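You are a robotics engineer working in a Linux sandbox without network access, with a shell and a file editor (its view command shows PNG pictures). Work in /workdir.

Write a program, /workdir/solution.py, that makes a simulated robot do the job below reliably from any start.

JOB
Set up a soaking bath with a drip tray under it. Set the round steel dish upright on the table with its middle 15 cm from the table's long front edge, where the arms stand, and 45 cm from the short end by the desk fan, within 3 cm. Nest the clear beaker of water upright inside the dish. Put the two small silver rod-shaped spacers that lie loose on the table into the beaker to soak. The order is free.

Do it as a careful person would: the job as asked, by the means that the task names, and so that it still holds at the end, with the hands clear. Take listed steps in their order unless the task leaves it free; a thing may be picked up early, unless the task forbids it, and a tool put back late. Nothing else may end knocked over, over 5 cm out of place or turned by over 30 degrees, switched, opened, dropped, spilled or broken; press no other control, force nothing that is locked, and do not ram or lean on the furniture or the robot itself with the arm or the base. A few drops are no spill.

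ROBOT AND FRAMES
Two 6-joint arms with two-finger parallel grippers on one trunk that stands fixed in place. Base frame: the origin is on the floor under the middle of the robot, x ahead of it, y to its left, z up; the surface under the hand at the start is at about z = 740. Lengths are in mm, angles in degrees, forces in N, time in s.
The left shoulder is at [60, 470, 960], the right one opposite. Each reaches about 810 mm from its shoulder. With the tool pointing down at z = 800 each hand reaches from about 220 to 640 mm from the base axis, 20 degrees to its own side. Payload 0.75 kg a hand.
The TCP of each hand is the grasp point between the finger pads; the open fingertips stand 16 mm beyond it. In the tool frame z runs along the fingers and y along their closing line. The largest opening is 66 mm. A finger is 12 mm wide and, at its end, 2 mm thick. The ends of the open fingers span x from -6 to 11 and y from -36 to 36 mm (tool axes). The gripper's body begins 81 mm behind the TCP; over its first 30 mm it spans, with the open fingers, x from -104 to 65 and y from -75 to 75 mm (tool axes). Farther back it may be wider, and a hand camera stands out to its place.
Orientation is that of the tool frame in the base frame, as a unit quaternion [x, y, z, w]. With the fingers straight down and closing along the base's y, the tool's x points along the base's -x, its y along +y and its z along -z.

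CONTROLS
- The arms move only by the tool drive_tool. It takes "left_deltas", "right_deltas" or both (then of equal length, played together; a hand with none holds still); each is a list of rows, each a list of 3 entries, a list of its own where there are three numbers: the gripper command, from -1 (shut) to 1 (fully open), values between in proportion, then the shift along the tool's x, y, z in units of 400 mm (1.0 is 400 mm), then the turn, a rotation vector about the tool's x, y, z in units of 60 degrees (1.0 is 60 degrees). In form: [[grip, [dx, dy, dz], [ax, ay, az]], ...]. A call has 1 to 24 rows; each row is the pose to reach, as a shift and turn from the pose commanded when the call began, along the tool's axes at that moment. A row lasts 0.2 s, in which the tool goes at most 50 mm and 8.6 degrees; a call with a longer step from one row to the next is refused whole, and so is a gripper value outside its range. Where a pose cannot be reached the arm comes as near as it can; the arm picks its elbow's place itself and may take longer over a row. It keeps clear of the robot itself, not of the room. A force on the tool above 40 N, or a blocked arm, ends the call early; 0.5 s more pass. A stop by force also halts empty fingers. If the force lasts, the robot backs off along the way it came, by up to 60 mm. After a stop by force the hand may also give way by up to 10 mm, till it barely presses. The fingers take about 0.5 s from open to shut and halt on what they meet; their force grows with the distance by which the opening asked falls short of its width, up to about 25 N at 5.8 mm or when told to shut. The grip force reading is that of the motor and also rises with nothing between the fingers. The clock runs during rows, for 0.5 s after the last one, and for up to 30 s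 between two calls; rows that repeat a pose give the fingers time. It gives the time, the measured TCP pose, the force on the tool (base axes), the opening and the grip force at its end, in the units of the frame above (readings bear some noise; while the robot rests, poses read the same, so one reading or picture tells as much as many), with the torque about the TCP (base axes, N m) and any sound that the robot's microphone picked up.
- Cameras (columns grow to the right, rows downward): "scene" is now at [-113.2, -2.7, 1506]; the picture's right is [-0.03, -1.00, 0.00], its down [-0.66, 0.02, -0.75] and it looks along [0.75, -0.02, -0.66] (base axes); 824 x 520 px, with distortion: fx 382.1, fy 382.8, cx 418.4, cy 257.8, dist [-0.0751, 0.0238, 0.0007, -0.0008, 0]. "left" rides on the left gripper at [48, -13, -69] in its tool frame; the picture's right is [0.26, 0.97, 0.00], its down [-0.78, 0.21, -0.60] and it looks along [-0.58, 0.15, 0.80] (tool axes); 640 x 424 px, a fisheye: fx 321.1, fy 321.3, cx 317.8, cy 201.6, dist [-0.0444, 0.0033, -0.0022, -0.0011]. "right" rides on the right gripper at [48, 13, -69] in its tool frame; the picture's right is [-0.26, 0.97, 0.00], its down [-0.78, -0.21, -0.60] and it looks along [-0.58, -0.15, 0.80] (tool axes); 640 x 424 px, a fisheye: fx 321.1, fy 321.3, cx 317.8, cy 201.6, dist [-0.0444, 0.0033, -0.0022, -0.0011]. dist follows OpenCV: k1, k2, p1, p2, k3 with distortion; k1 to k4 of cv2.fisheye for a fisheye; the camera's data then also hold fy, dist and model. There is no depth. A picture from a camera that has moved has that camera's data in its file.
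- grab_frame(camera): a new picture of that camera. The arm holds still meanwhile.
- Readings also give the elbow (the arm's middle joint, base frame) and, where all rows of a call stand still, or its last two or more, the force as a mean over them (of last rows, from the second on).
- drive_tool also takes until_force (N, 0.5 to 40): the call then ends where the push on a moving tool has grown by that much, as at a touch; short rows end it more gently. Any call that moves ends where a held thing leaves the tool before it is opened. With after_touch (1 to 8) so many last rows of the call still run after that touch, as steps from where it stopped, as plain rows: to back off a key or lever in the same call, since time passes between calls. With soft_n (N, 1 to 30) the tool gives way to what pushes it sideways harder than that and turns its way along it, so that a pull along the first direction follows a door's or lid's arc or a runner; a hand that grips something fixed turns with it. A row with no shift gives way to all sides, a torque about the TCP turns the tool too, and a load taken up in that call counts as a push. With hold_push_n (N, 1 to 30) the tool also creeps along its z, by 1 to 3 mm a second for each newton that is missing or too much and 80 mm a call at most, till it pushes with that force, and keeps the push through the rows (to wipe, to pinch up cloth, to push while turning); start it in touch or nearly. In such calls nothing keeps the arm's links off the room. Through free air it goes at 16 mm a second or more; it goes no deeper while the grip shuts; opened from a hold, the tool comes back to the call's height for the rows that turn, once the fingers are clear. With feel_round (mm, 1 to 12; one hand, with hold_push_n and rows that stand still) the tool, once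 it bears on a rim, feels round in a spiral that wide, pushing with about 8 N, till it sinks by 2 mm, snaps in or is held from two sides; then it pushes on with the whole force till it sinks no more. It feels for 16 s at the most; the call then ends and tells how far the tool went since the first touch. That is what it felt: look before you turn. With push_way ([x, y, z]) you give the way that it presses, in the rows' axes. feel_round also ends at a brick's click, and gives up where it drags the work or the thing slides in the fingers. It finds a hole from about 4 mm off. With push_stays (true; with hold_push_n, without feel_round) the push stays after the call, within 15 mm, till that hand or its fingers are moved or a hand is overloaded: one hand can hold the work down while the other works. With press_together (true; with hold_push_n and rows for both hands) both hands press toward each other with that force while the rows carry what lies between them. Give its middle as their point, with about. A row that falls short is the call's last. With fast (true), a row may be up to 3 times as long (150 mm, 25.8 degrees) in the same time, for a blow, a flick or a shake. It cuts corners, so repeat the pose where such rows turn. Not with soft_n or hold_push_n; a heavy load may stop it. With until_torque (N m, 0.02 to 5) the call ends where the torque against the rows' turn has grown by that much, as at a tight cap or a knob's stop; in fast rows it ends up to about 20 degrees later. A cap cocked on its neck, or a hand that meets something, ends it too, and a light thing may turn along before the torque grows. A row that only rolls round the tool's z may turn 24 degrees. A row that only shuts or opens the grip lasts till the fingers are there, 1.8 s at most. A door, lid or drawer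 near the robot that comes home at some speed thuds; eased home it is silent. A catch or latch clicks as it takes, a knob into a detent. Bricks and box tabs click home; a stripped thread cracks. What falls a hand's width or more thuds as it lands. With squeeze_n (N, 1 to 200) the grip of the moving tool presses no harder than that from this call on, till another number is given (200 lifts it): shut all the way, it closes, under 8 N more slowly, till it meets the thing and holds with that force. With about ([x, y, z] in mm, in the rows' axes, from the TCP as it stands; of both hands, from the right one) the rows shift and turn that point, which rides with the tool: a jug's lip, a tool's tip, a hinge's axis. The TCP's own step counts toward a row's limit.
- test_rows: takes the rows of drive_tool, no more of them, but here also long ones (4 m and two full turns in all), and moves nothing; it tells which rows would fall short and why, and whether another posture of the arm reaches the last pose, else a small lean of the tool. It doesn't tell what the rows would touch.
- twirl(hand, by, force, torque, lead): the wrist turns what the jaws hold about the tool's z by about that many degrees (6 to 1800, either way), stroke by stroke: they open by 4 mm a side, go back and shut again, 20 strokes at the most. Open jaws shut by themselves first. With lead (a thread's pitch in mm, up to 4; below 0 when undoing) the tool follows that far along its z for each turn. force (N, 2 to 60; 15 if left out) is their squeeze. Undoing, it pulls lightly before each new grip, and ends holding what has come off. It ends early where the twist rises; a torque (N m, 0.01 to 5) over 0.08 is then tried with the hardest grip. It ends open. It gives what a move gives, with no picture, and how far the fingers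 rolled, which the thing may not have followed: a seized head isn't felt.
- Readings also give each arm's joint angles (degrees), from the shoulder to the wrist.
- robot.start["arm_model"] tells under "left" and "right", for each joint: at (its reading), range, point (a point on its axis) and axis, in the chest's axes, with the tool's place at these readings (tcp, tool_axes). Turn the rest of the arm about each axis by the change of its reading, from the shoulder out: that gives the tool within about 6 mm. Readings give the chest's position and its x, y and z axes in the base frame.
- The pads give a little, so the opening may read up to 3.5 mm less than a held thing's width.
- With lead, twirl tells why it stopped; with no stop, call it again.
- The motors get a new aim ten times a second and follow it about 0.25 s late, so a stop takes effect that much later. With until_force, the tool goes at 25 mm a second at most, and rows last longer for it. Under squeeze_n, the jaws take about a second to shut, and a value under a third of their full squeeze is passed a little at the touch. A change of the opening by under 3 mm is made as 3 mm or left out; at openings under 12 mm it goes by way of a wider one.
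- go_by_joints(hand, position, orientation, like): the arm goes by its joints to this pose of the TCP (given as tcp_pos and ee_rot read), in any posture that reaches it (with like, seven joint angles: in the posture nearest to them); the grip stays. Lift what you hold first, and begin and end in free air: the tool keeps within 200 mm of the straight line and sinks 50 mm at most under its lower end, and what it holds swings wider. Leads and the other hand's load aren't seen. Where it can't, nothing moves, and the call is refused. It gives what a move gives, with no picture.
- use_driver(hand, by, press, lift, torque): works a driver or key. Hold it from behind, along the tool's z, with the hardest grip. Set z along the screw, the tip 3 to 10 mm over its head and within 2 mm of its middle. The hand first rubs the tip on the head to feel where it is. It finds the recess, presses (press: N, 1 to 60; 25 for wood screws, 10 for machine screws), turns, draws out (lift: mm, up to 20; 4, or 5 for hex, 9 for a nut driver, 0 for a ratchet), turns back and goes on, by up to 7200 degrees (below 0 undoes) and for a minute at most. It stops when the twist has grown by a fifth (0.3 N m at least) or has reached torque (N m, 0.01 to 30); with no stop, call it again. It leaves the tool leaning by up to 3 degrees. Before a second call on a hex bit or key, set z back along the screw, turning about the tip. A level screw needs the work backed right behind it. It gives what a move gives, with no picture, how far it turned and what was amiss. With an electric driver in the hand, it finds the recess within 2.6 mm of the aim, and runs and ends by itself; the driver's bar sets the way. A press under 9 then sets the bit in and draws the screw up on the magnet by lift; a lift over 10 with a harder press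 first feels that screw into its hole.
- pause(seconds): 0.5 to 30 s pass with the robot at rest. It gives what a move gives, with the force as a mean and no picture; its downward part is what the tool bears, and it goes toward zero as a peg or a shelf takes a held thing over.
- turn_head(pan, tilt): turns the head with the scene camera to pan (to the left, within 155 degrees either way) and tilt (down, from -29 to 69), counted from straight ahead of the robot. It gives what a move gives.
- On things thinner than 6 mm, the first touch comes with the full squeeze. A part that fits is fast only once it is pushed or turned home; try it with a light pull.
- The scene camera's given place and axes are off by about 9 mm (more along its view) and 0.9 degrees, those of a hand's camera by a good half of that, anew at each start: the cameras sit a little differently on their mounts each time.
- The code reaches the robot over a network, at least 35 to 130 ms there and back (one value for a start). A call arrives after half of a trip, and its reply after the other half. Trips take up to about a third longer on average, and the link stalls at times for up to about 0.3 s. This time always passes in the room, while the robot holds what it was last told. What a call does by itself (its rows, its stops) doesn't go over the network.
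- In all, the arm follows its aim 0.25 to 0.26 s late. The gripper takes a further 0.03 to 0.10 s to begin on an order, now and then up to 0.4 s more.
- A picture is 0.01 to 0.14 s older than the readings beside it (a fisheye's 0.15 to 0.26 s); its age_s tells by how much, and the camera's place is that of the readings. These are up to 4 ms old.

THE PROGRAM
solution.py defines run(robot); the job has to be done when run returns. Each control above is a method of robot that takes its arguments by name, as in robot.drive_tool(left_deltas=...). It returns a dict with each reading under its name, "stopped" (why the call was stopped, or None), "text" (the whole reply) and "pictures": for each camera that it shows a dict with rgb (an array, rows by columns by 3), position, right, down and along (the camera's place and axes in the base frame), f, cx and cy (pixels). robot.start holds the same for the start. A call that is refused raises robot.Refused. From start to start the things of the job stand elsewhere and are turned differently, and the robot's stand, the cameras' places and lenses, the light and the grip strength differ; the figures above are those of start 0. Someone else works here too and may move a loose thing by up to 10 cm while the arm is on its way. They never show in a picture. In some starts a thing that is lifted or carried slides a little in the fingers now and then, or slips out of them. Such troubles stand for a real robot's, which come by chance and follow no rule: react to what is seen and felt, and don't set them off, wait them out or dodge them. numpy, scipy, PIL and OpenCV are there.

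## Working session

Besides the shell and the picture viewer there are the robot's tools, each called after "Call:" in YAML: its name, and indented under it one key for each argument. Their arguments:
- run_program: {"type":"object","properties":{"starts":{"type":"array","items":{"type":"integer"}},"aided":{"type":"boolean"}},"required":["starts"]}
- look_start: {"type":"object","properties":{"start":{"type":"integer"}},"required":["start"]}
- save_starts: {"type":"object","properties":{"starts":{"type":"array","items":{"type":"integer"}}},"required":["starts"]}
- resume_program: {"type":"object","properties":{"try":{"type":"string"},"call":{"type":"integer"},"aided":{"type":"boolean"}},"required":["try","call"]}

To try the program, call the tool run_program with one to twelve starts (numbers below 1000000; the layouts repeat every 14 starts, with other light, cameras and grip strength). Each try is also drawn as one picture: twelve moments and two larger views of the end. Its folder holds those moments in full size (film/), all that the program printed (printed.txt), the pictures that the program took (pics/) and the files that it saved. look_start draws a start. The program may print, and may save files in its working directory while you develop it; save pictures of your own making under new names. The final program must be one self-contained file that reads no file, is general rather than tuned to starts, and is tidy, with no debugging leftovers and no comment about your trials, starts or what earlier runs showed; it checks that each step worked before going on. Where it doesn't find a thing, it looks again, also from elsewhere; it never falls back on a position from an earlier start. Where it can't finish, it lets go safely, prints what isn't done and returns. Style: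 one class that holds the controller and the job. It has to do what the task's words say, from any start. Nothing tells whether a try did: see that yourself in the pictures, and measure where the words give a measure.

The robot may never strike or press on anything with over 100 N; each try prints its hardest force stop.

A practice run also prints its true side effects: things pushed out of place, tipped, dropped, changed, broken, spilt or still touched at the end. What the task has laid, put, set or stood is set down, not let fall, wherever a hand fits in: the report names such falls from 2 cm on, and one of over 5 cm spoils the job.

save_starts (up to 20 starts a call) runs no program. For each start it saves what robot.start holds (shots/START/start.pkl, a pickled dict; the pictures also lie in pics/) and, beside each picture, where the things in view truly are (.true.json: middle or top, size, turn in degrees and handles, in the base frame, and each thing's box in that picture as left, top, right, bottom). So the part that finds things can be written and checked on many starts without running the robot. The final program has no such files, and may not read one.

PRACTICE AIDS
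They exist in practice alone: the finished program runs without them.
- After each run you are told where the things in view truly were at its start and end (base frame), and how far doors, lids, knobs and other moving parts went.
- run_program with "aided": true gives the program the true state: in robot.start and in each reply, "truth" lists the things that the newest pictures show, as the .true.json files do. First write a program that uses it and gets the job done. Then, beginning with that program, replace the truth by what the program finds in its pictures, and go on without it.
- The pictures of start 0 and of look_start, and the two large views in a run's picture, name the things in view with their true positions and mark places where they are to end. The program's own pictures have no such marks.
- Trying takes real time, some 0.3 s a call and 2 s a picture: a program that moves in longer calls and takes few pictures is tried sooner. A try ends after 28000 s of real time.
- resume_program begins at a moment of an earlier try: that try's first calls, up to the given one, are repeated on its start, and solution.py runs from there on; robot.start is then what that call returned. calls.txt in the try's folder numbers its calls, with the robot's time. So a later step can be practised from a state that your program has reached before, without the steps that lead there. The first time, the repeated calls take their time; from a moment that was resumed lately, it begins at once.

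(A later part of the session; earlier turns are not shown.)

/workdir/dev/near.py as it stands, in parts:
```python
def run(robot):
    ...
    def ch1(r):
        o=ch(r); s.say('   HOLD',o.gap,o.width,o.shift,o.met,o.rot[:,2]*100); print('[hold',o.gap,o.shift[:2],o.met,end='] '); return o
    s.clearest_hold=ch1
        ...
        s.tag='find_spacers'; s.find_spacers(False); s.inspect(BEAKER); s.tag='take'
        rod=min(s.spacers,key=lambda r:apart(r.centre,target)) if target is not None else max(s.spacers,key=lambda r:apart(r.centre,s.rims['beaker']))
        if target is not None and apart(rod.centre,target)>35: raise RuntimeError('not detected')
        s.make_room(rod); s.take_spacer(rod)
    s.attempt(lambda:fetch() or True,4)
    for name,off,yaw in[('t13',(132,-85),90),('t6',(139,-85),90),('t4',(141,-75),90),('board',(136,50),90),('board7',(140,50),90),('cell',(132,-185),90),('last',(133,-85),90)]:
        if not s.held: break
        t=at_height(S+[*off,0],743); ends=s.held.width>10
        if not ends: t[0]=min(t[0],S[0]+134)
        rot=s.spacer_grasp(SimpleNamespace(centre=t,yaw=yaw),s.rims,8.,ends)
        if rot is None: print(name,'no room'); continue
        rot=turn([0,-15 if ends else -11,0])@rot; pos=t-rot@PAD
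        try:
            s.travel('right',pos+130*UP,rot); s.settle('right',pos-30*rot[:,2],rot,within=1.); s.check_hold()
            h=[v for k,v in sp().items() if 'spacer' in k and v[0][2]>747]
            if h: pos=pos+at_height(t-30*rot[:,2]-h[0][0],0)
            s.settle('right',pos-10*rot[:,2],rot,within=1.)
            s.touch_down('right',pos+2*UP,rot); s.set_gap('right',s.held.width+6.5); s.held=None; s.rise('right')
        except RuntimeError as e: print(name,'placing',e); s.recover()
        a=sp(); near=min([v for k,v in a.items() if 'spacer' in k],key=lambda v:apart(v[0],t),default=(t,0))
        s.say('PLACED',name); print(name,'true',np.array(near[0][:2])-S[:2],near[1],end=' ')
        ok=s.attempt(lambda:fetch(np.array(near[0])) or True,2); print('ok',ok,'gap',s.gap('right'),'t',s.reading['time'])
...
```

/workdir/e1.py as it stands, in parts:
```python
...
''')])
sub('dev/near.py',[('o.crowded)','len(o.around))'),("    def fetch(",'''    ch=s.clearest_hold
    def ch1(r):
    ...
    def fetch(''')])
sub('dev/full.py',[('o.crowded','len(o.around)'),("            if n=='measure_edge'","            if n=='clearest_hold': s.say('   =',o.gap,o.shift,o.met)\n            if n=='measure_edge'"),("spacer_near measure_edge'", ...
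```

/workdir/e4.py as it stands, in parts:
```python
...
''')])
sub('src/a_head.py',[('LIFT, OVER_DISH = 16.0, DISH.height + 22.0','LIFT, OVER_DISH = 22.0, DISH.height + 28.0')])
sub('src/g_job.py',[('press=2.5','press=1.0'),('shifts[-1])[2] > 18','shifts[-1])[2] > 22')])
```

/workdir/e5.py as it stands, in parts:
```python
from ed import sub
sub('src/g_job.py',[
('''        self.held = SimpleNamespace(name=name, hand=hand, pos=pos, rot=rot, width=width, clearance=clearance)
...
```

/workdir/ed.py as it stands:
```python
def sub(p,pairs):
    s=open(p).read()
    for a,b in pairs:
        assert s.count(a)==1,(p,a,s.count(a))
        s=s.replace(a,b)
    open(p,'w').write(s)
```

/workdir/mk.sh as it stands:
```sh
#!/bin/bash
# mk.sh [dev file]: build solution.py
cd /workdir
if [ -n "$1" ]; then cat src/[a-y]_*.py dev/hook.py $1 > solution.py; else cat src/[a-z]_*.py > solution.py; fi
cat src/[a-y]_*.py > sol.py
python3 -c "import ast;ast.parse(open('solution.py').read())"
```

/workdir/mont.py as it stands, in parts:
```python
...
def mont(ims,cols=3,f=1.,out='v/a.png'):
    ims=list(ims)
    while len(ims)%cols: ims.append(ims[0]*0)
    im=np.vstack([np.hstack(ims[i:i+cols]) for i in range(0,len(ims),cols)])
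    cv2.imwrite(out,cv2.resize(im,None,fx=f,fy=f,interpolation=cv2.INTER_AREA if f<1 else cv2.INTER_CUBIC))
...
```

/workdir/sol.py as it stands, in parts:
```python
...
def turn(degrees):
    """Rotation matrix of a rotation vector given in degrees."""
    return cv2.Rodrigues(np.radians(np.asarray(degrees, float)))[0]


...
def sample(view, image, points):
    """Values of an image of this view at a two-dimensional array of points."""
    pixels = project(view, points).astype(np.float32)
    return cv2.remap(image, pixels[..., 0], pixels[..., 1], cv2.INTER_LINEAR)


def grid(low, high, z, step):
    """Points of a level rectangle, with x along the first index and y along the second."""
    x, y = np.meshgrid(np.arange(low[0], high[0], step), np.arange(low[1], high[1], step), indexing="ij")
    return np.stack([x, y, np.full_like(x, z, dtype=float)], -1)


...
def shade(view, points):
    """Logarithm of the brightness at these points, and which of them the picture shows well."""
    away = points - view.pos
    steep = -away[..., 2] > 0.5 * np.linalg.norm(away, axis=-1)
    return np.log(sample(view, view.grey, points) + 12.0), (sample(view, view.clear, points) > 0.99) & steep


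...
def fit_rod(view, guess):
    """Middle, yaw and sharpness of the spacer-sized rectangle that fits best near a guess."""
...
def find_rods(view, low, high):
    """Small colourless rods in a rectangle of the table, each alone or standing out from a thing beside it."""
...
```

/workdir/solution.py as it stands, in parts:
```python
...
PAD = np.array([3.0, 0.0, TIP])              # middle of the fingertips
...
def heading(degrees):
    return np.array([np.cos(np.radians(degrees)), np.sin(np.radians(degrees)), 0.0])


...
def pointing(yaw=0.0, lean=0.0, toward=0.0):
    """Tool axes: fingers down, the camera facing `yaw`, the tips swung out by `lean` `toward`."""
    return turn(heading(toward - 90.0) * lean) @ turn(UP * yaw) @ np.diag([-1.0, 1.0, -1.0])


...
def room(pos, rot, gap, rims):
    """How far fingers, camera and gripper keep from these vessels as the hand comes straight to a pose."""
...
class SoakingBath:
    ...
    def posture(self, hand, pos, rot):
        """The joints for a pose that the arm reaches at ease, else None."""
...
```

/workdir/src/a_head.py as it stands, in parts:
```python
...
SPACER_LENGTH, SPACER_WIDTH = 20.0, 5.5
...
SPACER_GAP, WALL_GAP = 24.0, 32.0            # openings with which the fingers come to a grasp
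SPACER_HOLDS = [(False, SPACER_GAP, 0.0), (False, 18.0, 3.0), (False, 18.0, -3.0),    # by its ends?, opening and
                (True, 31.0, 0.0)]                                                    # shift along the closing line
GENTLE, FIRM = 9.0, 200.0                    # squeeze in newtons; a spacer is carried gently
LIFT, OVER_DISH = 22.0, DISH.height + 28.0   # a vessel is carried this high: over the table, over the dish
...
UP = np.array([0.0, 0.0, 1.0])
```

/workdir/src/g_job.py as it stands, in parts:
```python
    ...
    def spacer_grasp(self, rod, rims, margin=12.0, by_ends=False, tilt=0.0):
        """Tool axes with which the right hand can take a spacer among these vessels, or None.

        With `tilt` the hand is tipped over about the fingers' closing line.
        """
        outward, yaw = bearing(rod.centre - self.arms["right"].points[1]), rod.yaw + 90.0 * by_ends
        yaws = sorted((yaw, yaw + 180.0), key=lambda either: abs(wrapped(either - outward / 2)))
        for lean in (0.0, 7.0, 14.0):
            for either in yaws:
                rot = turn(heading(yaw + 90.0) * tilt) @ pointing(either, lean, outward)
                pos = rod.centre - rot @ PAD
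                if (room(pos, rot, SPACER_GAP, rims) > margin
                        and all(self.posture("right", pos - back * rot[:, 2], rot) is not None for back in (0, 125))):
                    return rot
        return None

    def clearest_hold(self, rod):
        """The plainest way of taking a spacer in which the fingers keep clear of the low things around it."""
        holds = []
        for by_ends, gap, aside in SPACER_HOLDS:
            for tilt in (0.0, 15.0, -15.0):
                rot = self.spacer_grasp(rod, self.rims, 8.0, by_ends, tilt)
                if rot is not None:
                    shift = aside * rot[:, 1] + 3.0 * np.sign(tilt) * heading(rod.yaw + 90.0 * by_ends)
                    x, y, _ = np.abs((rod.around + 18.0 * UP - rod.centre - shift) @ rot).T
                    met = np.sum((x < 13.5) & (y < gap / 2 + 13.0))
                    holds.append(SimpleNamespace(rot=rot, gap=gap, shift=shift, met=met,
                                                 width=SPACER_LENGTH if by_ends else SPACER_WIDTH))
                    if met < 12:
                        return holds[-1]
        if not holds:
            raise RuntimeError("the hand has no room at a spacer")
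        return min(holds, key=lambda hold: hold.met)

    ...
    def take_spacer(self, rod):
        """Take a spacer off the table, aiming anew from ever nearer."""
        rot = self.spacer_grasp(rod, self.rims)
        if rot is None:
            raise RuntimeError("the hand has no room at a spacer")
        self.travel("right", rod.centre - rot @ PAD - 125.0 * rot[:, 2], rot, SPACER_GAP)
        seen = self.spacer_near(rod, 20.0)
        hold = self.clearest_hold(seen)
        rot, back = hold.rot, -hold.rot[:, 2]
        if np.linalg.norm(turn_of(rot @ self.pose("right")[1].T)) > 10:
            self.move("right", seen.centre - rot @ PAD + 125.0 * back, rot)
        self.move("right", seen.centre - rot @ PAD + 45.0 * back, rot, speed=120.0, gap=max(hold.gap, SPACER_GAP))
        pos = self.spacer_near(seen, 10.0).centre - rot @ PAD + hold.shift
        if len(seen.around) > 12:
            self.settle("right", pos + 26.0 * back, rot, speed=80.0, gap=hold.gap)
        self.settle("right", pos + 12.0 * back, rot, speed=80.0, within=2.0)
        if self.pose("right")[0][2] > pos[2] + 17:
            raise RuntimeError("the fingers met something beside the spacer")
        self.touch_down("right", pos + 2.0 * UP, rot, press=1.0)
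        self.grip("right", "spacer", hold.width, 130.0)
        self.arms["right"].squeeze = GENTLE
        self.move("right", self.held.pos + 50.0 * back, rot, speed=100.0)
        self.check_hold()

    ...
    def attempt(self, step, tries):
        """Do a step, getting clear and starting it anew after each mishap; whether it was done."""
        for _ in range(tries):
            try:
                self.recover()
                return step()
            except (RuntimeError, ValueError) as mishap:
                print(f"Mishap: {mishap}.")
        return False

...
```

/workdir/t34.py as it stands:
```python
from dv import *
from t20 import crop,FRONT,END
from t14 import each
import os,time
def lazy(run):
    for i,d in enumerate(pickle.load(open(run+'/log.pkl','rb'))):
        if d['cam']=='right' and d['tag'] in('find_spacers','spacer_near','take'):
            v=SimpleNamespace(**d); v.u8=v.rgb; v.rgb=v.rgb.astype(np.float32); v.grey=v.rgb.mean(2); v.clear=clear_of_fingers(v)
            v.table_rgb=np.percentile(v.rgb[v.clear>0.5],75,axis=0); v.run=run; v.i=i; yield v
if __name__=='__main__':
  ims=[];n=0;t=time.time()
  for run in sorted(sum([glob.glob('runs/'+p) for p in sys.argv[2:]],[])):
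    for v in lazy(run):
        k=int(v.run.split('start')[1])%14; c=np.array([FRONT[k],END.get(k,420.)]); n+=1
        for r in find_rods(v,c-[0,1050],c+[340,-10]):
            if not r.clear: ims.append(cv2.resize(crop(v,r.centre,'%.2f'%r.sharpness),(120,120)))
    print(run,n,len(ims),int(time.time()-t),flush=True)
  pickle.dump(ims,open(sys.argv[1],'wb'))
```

```bash
cd /workdir; cat > e6.py <<'EOF'
from ed import sub
sub('src/a_head.py',[('''SPACER_HOLDS = [(False, SPACER_GAP, 0.0), (False, 18.0, 3.0), (False, 18.0, -3.0),    # by its ends?, opening and
                (True, 31.0, 0.0)]                                                    # shift along the closing line
''','''SPACER_HOLDS = [(False, SPACER_GAP, 0.0), (True, 31.0, 0.0),     # whether by its ends, the opening,
                (False, 18.0, 3.0), (False, 18.0, -3.0)]         # and a shift along the closing line
''')])
sub('src/g_job.py',[
('for lean in (0.0, 7.0, 14.0):\n            for either','for lean in (0.0, 7.0, 14.0, 21.0, 28.0):\n            for either'),
('''        """The plainest way of taking a spacer in which the fingers keep clear of the low things around it."""''',
 '''        """The plainest way of taking a spacer with both fingertips about level and clear of the things around it."""'''),
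('''                    x, y, _ = np.abs((rod.around + 18.0 * UP - rod.centre - shift) @ rot).T
                    met = np.sum((x < 13.5) & (y < gap / 2 + 13.0))
                    holds.append(SimpleNamespace(rot=rot, gap=gap, shift=shift, met=met,
                                                 width=SPACER_LENGTH if by_ends else SPACER_WIDTH))
                    if met < 12:
                        return holds[-1]
''','''                    width, slant = SPACER_LENGTH if by_ends else SPACER_WIDTH, abs(rot[2, 1])
                    x, y, _ = np.abs((rod.around + 18.0 * UP - rod.centre - shift) @ rot).T
                    flaws = np.sum((x < 13.5) & (y < gap / 2 + 14.0)) / 12 + (slant * (gap + width) / 5.5) ** 2
                    holds.append(SimpleNamespace(rot=rot, gap=gap, shift=shift, width=width, flaws=flaws,
                                                 press=1.0 + slant * (gap - width) / 2))
                    if flaws < 1:
                        return holds[-1]
'''),
('key=lambda hold: hold.met','key=lambda hold: hold.flaws'),
('press=1.0)','hold.press)'),
])
for f in('dev/near.py','dev/full.py'):
    s=open(f).read().replace('o.met','round(o.flaws,1)'); open(f,'w').write(s)
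s=open('dev/near.py').read()
import re
s=re.sub(r"in\[\('t13'.*\]:","in[('a0',(114,147),35),('a90',(114,147),125),('a45',(114,147),80),('b0',(145,135),30),('b90',(140,135),120),('b45',(140,135),165),('c45',(70,205),90),('c90',(70,205),135),('c0',(70,205),45)]:",s)
s=s.replace("        if not ends: t[0]=min(t[0],S[0]+134)\n","").replace("rot=turn([0,-15 if ends else -11,0])@rot; pos","pos").replace("pos+130*UP","pos-125*rot[:,2]").replace("print('[hold',o.gap,o.shift[:2],","print('[hold',o.gap,round(np.degrees(np.arccos(-o.rot[2,2]))),round(o.rot[2,1],2),")
open('dev/far.py','w').write(s)
EOF
python3 e6.py; ./mk.sh dev/far.py
```

```text
(no output)
```

Call:
run_program:
  starts: [9]
  aided: true

```text
start 9: the program ran to its end; ended at 1054 s after 624 calls; force stops 1, the hardest at 40 N; side effects: none; picture: runs/022_start9/film.png
truly, at the start (base frame, mm): steel parts dish middle [400.0, 150.0, 761.0], turned -90.0 degrees; table front strip top [385.0, -170.0, 740.0], turned -90.0 degrees; lab beaker middle [404.0, -186.0, 787.0], turned -138.0 degrees; 20 mm steel spacer middle [469.0, -310.0, 743.0], turned -160.0 degrees; 20 mm steel spacer middle [499.0, -123.0, 743.0], turned -128.0 degrees; cell tester button middle [556.0, -250.0, 763.0], slid to -0.0 (shut 0.0, open 2.0); soldering iron middle [631.0, 50.0, 778.0], turned -90.0 degrees; kitchen scale tare button middle [525.0, 245.0, 759.0], slid to -0.0 (shut 0.0, open 2.0); orange cell tester middle [585.0, -250.0, 754.0], turned -90.0 degrees; green practice board middle [560.0, -120.0, 744.0], turned -84.0 degrees; green rechargeable cell middle [533.0, -355.0, 747.0], turned -95.0 degrees; sponge middle [580.0, 155.0, 756.0]; soldering iron cord middle [592.0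, -13.0, 748.0]; blue rechargeable cell middle [575.0, -358.0, 747.0], turned -91.0 degrees; soldering iron rest middle [618.0, 50.0, 761.0], turned -90.0 degrees; orange rechargeable cell middle [609.0, -361.0, 747.0], turned -87.0 degrees
truly, at the end (base frame, mm): steel parts dish middle [400.0, 150.0, 761.0], turned -90.0 degrees; table front strip top [385.0, -170.0, 740.0], turned -90.0 degrees; lab beaker middle [412.0, -244.0, 787.0], turned -135.0 degrees; 20 mm steel spacer middle [507.0, -16.0, 743.0], turned 82.0 degrees; 20 mm steel spacer middle [407.0, -245.0, 747.0], turned -126.0 degrees; kitchen scale tare button middle [525.0, 245.0, 759.0], slid to -0.0 (shut 0.0, open 2.0); green rechargeable cell middle [533.0, -355.0, 747.0], turned -95.0 degrees; cell tester button middle [556.0, -250.0, 763.0], slid to -0.0 (shut 0.0, open 2.0); blue memory card middle [540.0, -440.0, 741.0], turned -98.0 degrees; blue rechargeable cell middle [575.0, -358.0, 747.0], turned -91.0 degrees; orange cell tester middle [585.0, -250.0, 754.0], turned -90.0 degrees; kitchen scale middle [611.0, 300.0, 749.0], turned -90.0 degrees; orange rechargeable cell middle [609.0, -361.0, 747.0], turned -87.0 degrees; sponge middle [580.0, 155.0, 756.0]; black memory card middle [600.0, -440.0, 741.0], turned -84.0 degrees
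truly, parts that move: cell tester button slides from 0 (shut) to 2 (open) mm: -0 at the start, -0 to -0 on the way, -0 at the end; kitchen scale tare button slides from 0 (shut) to 2 (open) mm: -0 at the start, -0 to -0 on the way, -0 at the end; desk fan vanes turns from 0 (shut) to 180 (open) degrees: 0 at the start, 0 to 0 on the way, 0 at the end; soldering heat dial turns from 0 (shut) to 200 (open) degrees: 0 at the start, 0 to 0 on the way, 0 at the end; soldering station switch slides from 0 (shut) to 14 (open) mm: 0 at the start, 0 to 0 on the way, 0 at the end; card writer button slides from 0 (shut) to 2 (open) mm: -0 at the start, -0 to -0 on the way, -0 at the end; cell charger lid turns from 0 (shut) to 110 (open) degrees: -0 at the start, -0 to -0 on the way, -0 at the end
[hold 24.0 0 0.0 0.0] a0 true [118. 150.] -145.0 [hold 24.0 14 0.05 0.1] Mishap: stopped in row 3 (right hand): the force on the tool passed its limit at 40 N (the readings are from after the stop); the commanded pose is now the measured one.
[hold 24.0 14 0.05 0.1] ok True gap 5.1 t 216.7
a90 true [113. 150.] 125.0 [hold 31.0 14 0.05 0.2] ok True gap 19.4 t 302.0
a45 true [123. 153.] 82.0 Mishap: not detected.
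Mishap: not detected.
ok False gap 66.0 t 383.2
[hold 24.0 0 0.0 0.0] b0 true [148. 137.] -150.0 [hold 24.0 22 0.03 0.9] ok True gap 5.1 t 543.5
b90 true [142. 136.] 121.0 [hold 31.0 22 0.04 0.4] ok True gap 19.4 t 623.6
b45 true [144. 137.] 164.0 [hold 31.0 21 -0.06 0.3] ok True gap 19.4 t 702.6
c45 true [ 74. 209.] 89.0 [hold 24.0 27 -0.17 0.8] Mishap: the spacer is not held as it should be.
[hold 24.0 21 -0.06 0.1] ok True gap 4.8 t 826.3
c90 true [ 72. 205.] -34.0 [hold 31.0 21 -0.03 0.1] ok True gap 19.4 t 903.2
c0 true [ 67. 207.] -129.0 Mishap: not detected.
Mishap: min() iterable argument is empty.
ok False gap 66.0 t 984.7
[hold 24.0 21 0.03 0.0]
```

```bash
cd /workdir; grep -B5 -A2 "STOPPED" runs/022_start9/log.txt | grep -v "look \|   gap" | sed 's/  */ /g; s/\[ /[/g' | cut -c1-150; cat > t48.py <<'EOF'
from t34 import *
cases=[('022_start9',335,360,(508,-17)),('022_start9',935,960,(452,37))]
ims=[]
for run,t0,t1,p in cases:
    row=[]
    for v in lazy('runs/'+run):
        if t0<v.time<t1 and v.tag=='find_spacers' and len(row)<6:
            P=np.array([*p,743.]); im=sample(v,v.u8,grid(P[:2]-40,P[:2]+40,743,.5)[:160,:160])[::-1,::-1,::-1].copy(); row.append(im)
            print(v.i,v.tcp[:2],'%.2f'%shade(v,grid(P[:2]-12,P[:2]+12,743,2.))[1].mean(),[(r.centre[:2],round(r.sharpness,2)) for r in find_rods(v,P[:2]-15,P[:2]+15)],'%.2f'%fit_rod(v,P).sharpness)
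    ims+=row+[row[0]*0]*(6-len(row))
mont(ims,6,1)
EOF
python3 t48.py
```

```text
160.2 r move [500.3 -31.5 784.2] err [-0.1 -0.7 -0. ] [-0.3 0.1 0.1] gap 23.8 F [-22.0, -20.4, 3.5] 
161.7 r move [502.7 -29.1 770.6] err [1.1 1.7 0.5] [0.5 -0.1 -0.2] gap 23.8 F [-5.9, -6.2, 3.6] 
163.1 r move [504.7 -27.1 765. ] err [-0.5 -1.9 0.1] [-0.2 -0. 0. ] gap 23.8 F [-18.4, -19.6, 4.5] 
164.2 r move [504.7 -27.1 761. ] err [0.4 0.3 2.3] [0.4 -0.1 -0.2] gap 23.8 F [-3.5, -3.9, 4.9] 
165.6 r move [504.7 -27.1 757. ] err [0.3 -1.5 1.8] [-0.2 -0.1 -0.1] gap 23.8 F [-22.9, -22.5, 5.0] 
165.6 STOPPED take stopped in row 3 (right hand): the force on the tool passed its limit at 40 N (the readings are from after the stop); the commanded
166.9 r move [504.7 -27.1 753. ] err [1.2 -0.1 5.5] [-0. -0.2 -0.2] gap 23.8 F [13.9, 14.3, 1.4] stopped in row 3 (right hand): the force on the tool 
169.6 r move [482.2 -50.2 890. ] err [0.5 -0.1 -5.5] gap 23.8 F [18.8, 16.5, -3.9] 
58 [ 272.8 -310.5] 0.00 [] 0.59
59 [ 406.2 -191.2] 0.01 [] 1.04
60 [ 270.6 -108.5] 0.79 [] 1.27
61 [ 367.3 -107. ] 0.33 [] 1.09
62 [ 445.6 -131.1] 1.00 [] 1.13
137 [ 470.5 -308.7] 0.00 [] 0.88
138 [ 372.3 -308.1] 1.00 [] 1.05
139 [ 270.3 -308.3] 0.00 [] 1.00
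140 [ 412.  -247.6] 1.00 [(array([454.5,  43.7]), np.float32(1.03))] 1.02
141 [ 273.9 -108.9] 0.00 [] 0.96
```

View /workdir/v/a.png

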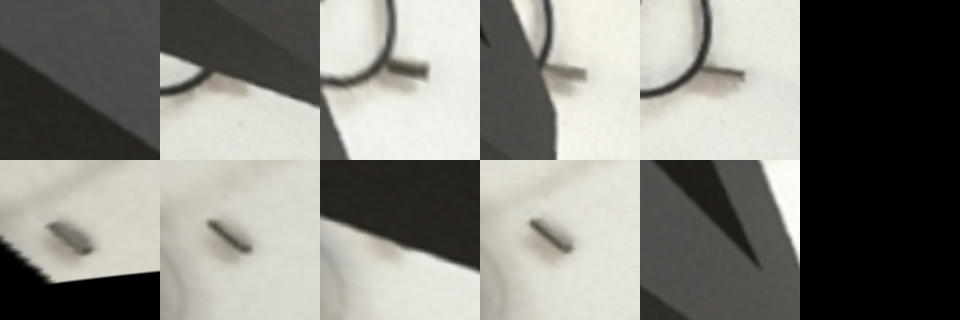

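```bash
cd /workdir; ./mk.sh; wc -l solution.py; awk 'length>120{print FILENAME": "FNR": "length}' solution.py; python3 - <<'EOF'
import ast,re
s=open('/workdir/solution.py').read(); t=ast.parse(s)
names=set()
for n in ast.walk(t):
    if isinstance(n,ast.FunctionDef): names.add(n.name)
    if isinstance(n,ast.Name) and n.id.isupper(): names.add(n.id)
    if isinstance(n,ast.keyword) and n.arg: names.add(n.arg)
print([n for n in names if len(re.findall(r'\b'+n+r'\b',s))<2])
EOF
python3 -m pyflakes solution.py 2>&1 | head; cat src/c_calib.py | head -78; sed -n '/def spacer_grasp/,/def wall_grasp/p;/def take_spacer/,/def over_beaker/p' src/g_job.py
```

```text
1159 solution.py
['__init__', 'max_nfev', 'rcond', 'borderValue', 'dtype', 'endpoint', 'squeeze_n', 'indexing', 'contrastThreshold', 'fx']
python3.13: No module named pyflakes
# ---------------------------------------------------------------- self-calibration

def matched_rays(views):
    """For each pair of views, the rays to the features of the room that both show."""
    sift, matcher, found, pairs = cv2.SIFT_create(1500, contrastThreshold=0.02), cv2.BFMatcher(), [], []
    for view in views:
        keys, marks = sift.detectAndCompute(view.grey.astype(np.uint8), (view.clear > 0.5).astype(np.uint8))
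        found.append((np.array([key.pt for key in keys]) - 0.25, marks))
    for i, (spots_i, marks_i) in enumerate(found):
        for j, (spots_j, marks_j) in enumerate(found[:i]):
            if min(len(spots_i), len(spots_j)) < 10:
                continue
            good = [(a.queryIdx, a.trainIdx) for a, b in matcher.knnMatch(marks_i, marks_j, k=2)
                    if a.distance < 0.72 * b.distance
                    and np.linalg.norm(spots_i[a.queryIdx] - spots_j[a.trainIdx]) > 6]
            if len(good) >= 12:
                first, second = np.array(good).T
                pairs.append((i, j, rays(views[i], spots_i[first]), rays(views[j], spots_j[second])))
    return pairs


def wrist_twist(views):
    """The wrist joints' remaining offsets, from how the room shifts as the hand moves; or None."""
    pairs = matched_rays(views)

    def misses(x):
        slack = x[3:].reshape(-1, 6)
        turns = [turn(x[:3] @ view.wrist + 0.2 * s[:3]) for view, s in zip(views, slack)]
        places = [view.tcp + t @ (view.pos - view.tcp) + 0.7 * s[3:] for view, t, s in zip(views, turns, slack)]
        out = []
        for i, j, first, second in pairs:
            normal = np.cross(places[i] - places[j], first @ turns[i].T)
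            normal /= np.linalg.norm(normal, axis=1, keepdims=True)
            out.append((normal * (second @ turns[j].T)).sum(1) / 0.002)
        return np.concatenate(out)

    if len(pairs) < 3:
        return None
    x = np.zeros(3 + 6 * len(views))
    prior = np.r_[np.full(3, 1 / 6.0), np.ones(len(x) - 3)]
    for reach in (25.0, 16.0, 10.0, 6.0, 4.0, 2.5, 1.7, 1.2, 1.2, 1.2, 1.2, 1.2):
        weights = 1.2 / (reach + misses(x) ** 2 / reach)
        x = least_squares(lambda y: np.r_[weights * misses(y), prior * y], x, max_nfev=6).x
    return x[:3] if (np.abs(misses(x)) < 1.5).sum() >= 60 and np.abs(x[3:]).max() < 3.0 else None


def mount_shift(views):
    """How far the camera sits from its given place, in tool axes, from the fingertips; or None."""
    view = views[-1]
    brightest = np.max([v.grey / np.percentile(v.grey, 90) for v in views], 0).astype(np.float32)
    apexes = [APEX * [1, side, 1] + [0, side * view.gap / 2, 0] for side in (-1, 1)]

    def pixels(points):
        return project(view, view.tcp + np.asarray(points) @ view.tool.T)

    seen = []
    for apex in apexes:
        expected, ahead, behind = pixels([apex, apex + UP, apex * [1, 1.012, 1]])
        corner = np.round(expected).astype(int) - 50
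        patch = cv2.resize(brightest[corner[1]:corner[1] + 100, corner[0]:corner[0] + 100], None, fx=3, fy=3)
        dark = ndimage.binary_opening(patch < np.percentile(patch, [8, 85]).mean(), np.ones((3, 3)))
        labels, count = ndimage.label(dark)
        if count == 0:
            return None
        spots = np.argwhere(labels == np.bincount(labels[dark]).argmax())[:, ::-1]
        seen.append(corner + (spots[np.argmax(spots @ (ahead - behind))] + 0.5) / 3 - 0.5)
    fit = least_squares(lambda shift: (pixels(apexes - shift) - seen).ravel(), np.zeros(3))
    return fit.x if np.abs(fit.fun).max() < 2.0 and np.linalg.norm(fit.x) < 30.0 else None


def finger_points(side, gap):
    """Points along the edges of one finger, in tool axes."""
    corners = np.array([[[x, side * (gap / 2 + y), z] for x in (back, front) for y in (0.0, thick)]
                        for z, back, front, thick in FINGER])
    return np.concatenate([np.linspace(a, b, 7).reshape(-1, 3) for a, b in zip(corners, corners[1:])])


def room(pos, rot, gap, rims):
    def spacer_grasp(self, rod, rims, margin=12.0, by_ends=False, tilt=0.0):
        """Tool axes with which the right hand can take a spacer among these vessels, or None.

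        With `tilt` the hand is tipped over about the fingers' closing line.
        """
        outward, yaw = bearing(rod.centre - self.arms["right"].points[1]), rod.yaw + 90.0 * by_ends
        yaws = sorted((yaw, yaw + 180.0), key=lambda either: abs(wrapped(either - outward / 2)))
        for lean in (0.0, 7.0, 14.0, 21.0, 28.0):
            for either in yaws:
                rot = turn(heading(yaw + 90.0) * tilt) @ pointing(either, lean, outward)
                pos = rod.centre - rot @ PAD
                if (room(pos, rot, SPACER_GAP, rims) > margin
                        and all(self.posture("right", pos - back * rot[:, 2], rot) is not None for back in (0, 125))):
                    return rot
        return None

    def clearest_hold(self, rod):
        """The plainest way of taking a spacer with both fingertips about level and clear of the things around it."""
        holds = []
        for by_ends, gap, aside in SPACER_HOLDS:
            for tilt in (0.0, 15.0, -15.0):
                rot = self.spacer_grasp(rod, self.rims, 8.0, by_ends, tilt)
                if rot is not None:
                    shift = aside * rot[:, 1] + 3.0 * np.sign(tilt) * heading(rod.yaw + 90.0 * by_ends)
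                    width, slant = SPACER_LENGTH if by_ends else SPACER_WIDTH, abs(rot[2, 1])
                    x, y, _ = np.abs((rod.around + 18.0 * UP - rod.centre - shift) @ rot).T
                    flaws = np.sum((x < 13.5) & (y < gap / 2 + 14.0)) / 12 + (slant * (gap + width) / 5.5) ** 2
                    holds.append(SimpleNamespace(rot=rot, gap=gap, shift=shift, width=width, flaws=flaws,
                                                 press=1.0 + slant * (gap - width) / 2))
                    if flaws < 1:
                        return holds[-1]
        if not holds:
            raise RuntimeError("the hand has no room at a spacer")
        return min(holds, key=lambda hold: hold.flaws)

    def wall_grasp(self, vessel, rim, shifts):
    def take_spacer(self, rod):
        """Take a spacer off the table, aiming anew from ever nearer."""
        rot = self.spacer_grasp(rod, self.rims)
        if rot is None:
            raise RuntimeError("the hand has no room at a spacer")
        self.travel("right", rod.centre - rot @ PAD - 125.0 * rot[:, 2], rot, SPACER_GAP)
        seen = self.spacer_near(rod, 20.0)
        hold = self.clearest_hold(seen)
        rot, back = hold.rot, -hold.rot[:, 2]
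        if np.linalg.norm(turn_of(rot @ self.pose("right")[1].T)) > 10:
            self.move("right", seen.centre - rot @ PAD + 125.0 * back, rot)
        self.move("right", seen.centre - rot @ PAD + 45.0 * back, rot, speed=120.0, gap=max(hold.gap, SPACER_GAP))
        pos = self.spacer_near(seen, 10.0).centre - rot @ PAD + hold.shift
        if len(seen.around) > 12:
            self.settle("right", pos + 26.0 * back, rot, speed=80.0, gap=hold.gap)
        self.settle("right", pos + 12.0 * back, rot, speed=80.0, within=2.0)
        if self.pose("right")[0][2] > pos[2] + 17:
            raise RuntimeError("the fingers met something beside the spacer")
        self.touch_down("right", pos + 2.0 * UP, rot, hold.press)
        self.grip("right", "spacer", hold.width, 130.0)
        self.arms["right"].squeeze = GENTLE
        self.move("right", self.held.pos + 50.0 * back, rot, speed=100.0)
        self.check_hold()

    def over_beaker(self, yaw):
```

```bash
cd /workdir; cat > e7.py <<'EOF'
from ed import sub
sub('src/g_job.py',[
('''        With `tilt` the hand is tipped over about the fingers' closing line.
''','''        With `tilt` the hand is tipped over about the fingers' closing line. It leans far only for reach.
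'''),
('''            for either in yaws:
                rot = turn(heading(yaw + 90.0) * tilt) @ pointing(either, lean, outward)
                pos = rod.centre - rot @ PAD
                if (room(pos, rot, SPACER_GAP, rims) > margin
                        and all(self.posture("right", pos - back * rot[:, 2], rot) is not None for back in (0, 125))):
                    return rot
        return None
''','''            reached = False
            for either in yaws:
                rot = turn(heading(yaw + 90.0) * tilt) @ pointing(either, lean, outward)
                pos = rod.centre - rot @ PAD
                if all(self.posture("right", pos - back * rot[:, 2], rot) is not None for back in (0, 125)):
                    reached = True
                    if room(pos, rot, SPACER_GAP, rims) > margin:
                        return rot
            if reached and lean > 10:
                break
        return None
'''),
('except (RuntimeError, ValueError) as mishap','except (RuntimeError, ValueError, cv2.error) as mishap')])
EOF
python3 e7.py; ./mk.sh; awk 'length>120{print FNR": "length}' solution.py; md5sum solution.py
```

```text
67c36a3f0ad1fbd7f8a5b53875e02741  solution.py
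```

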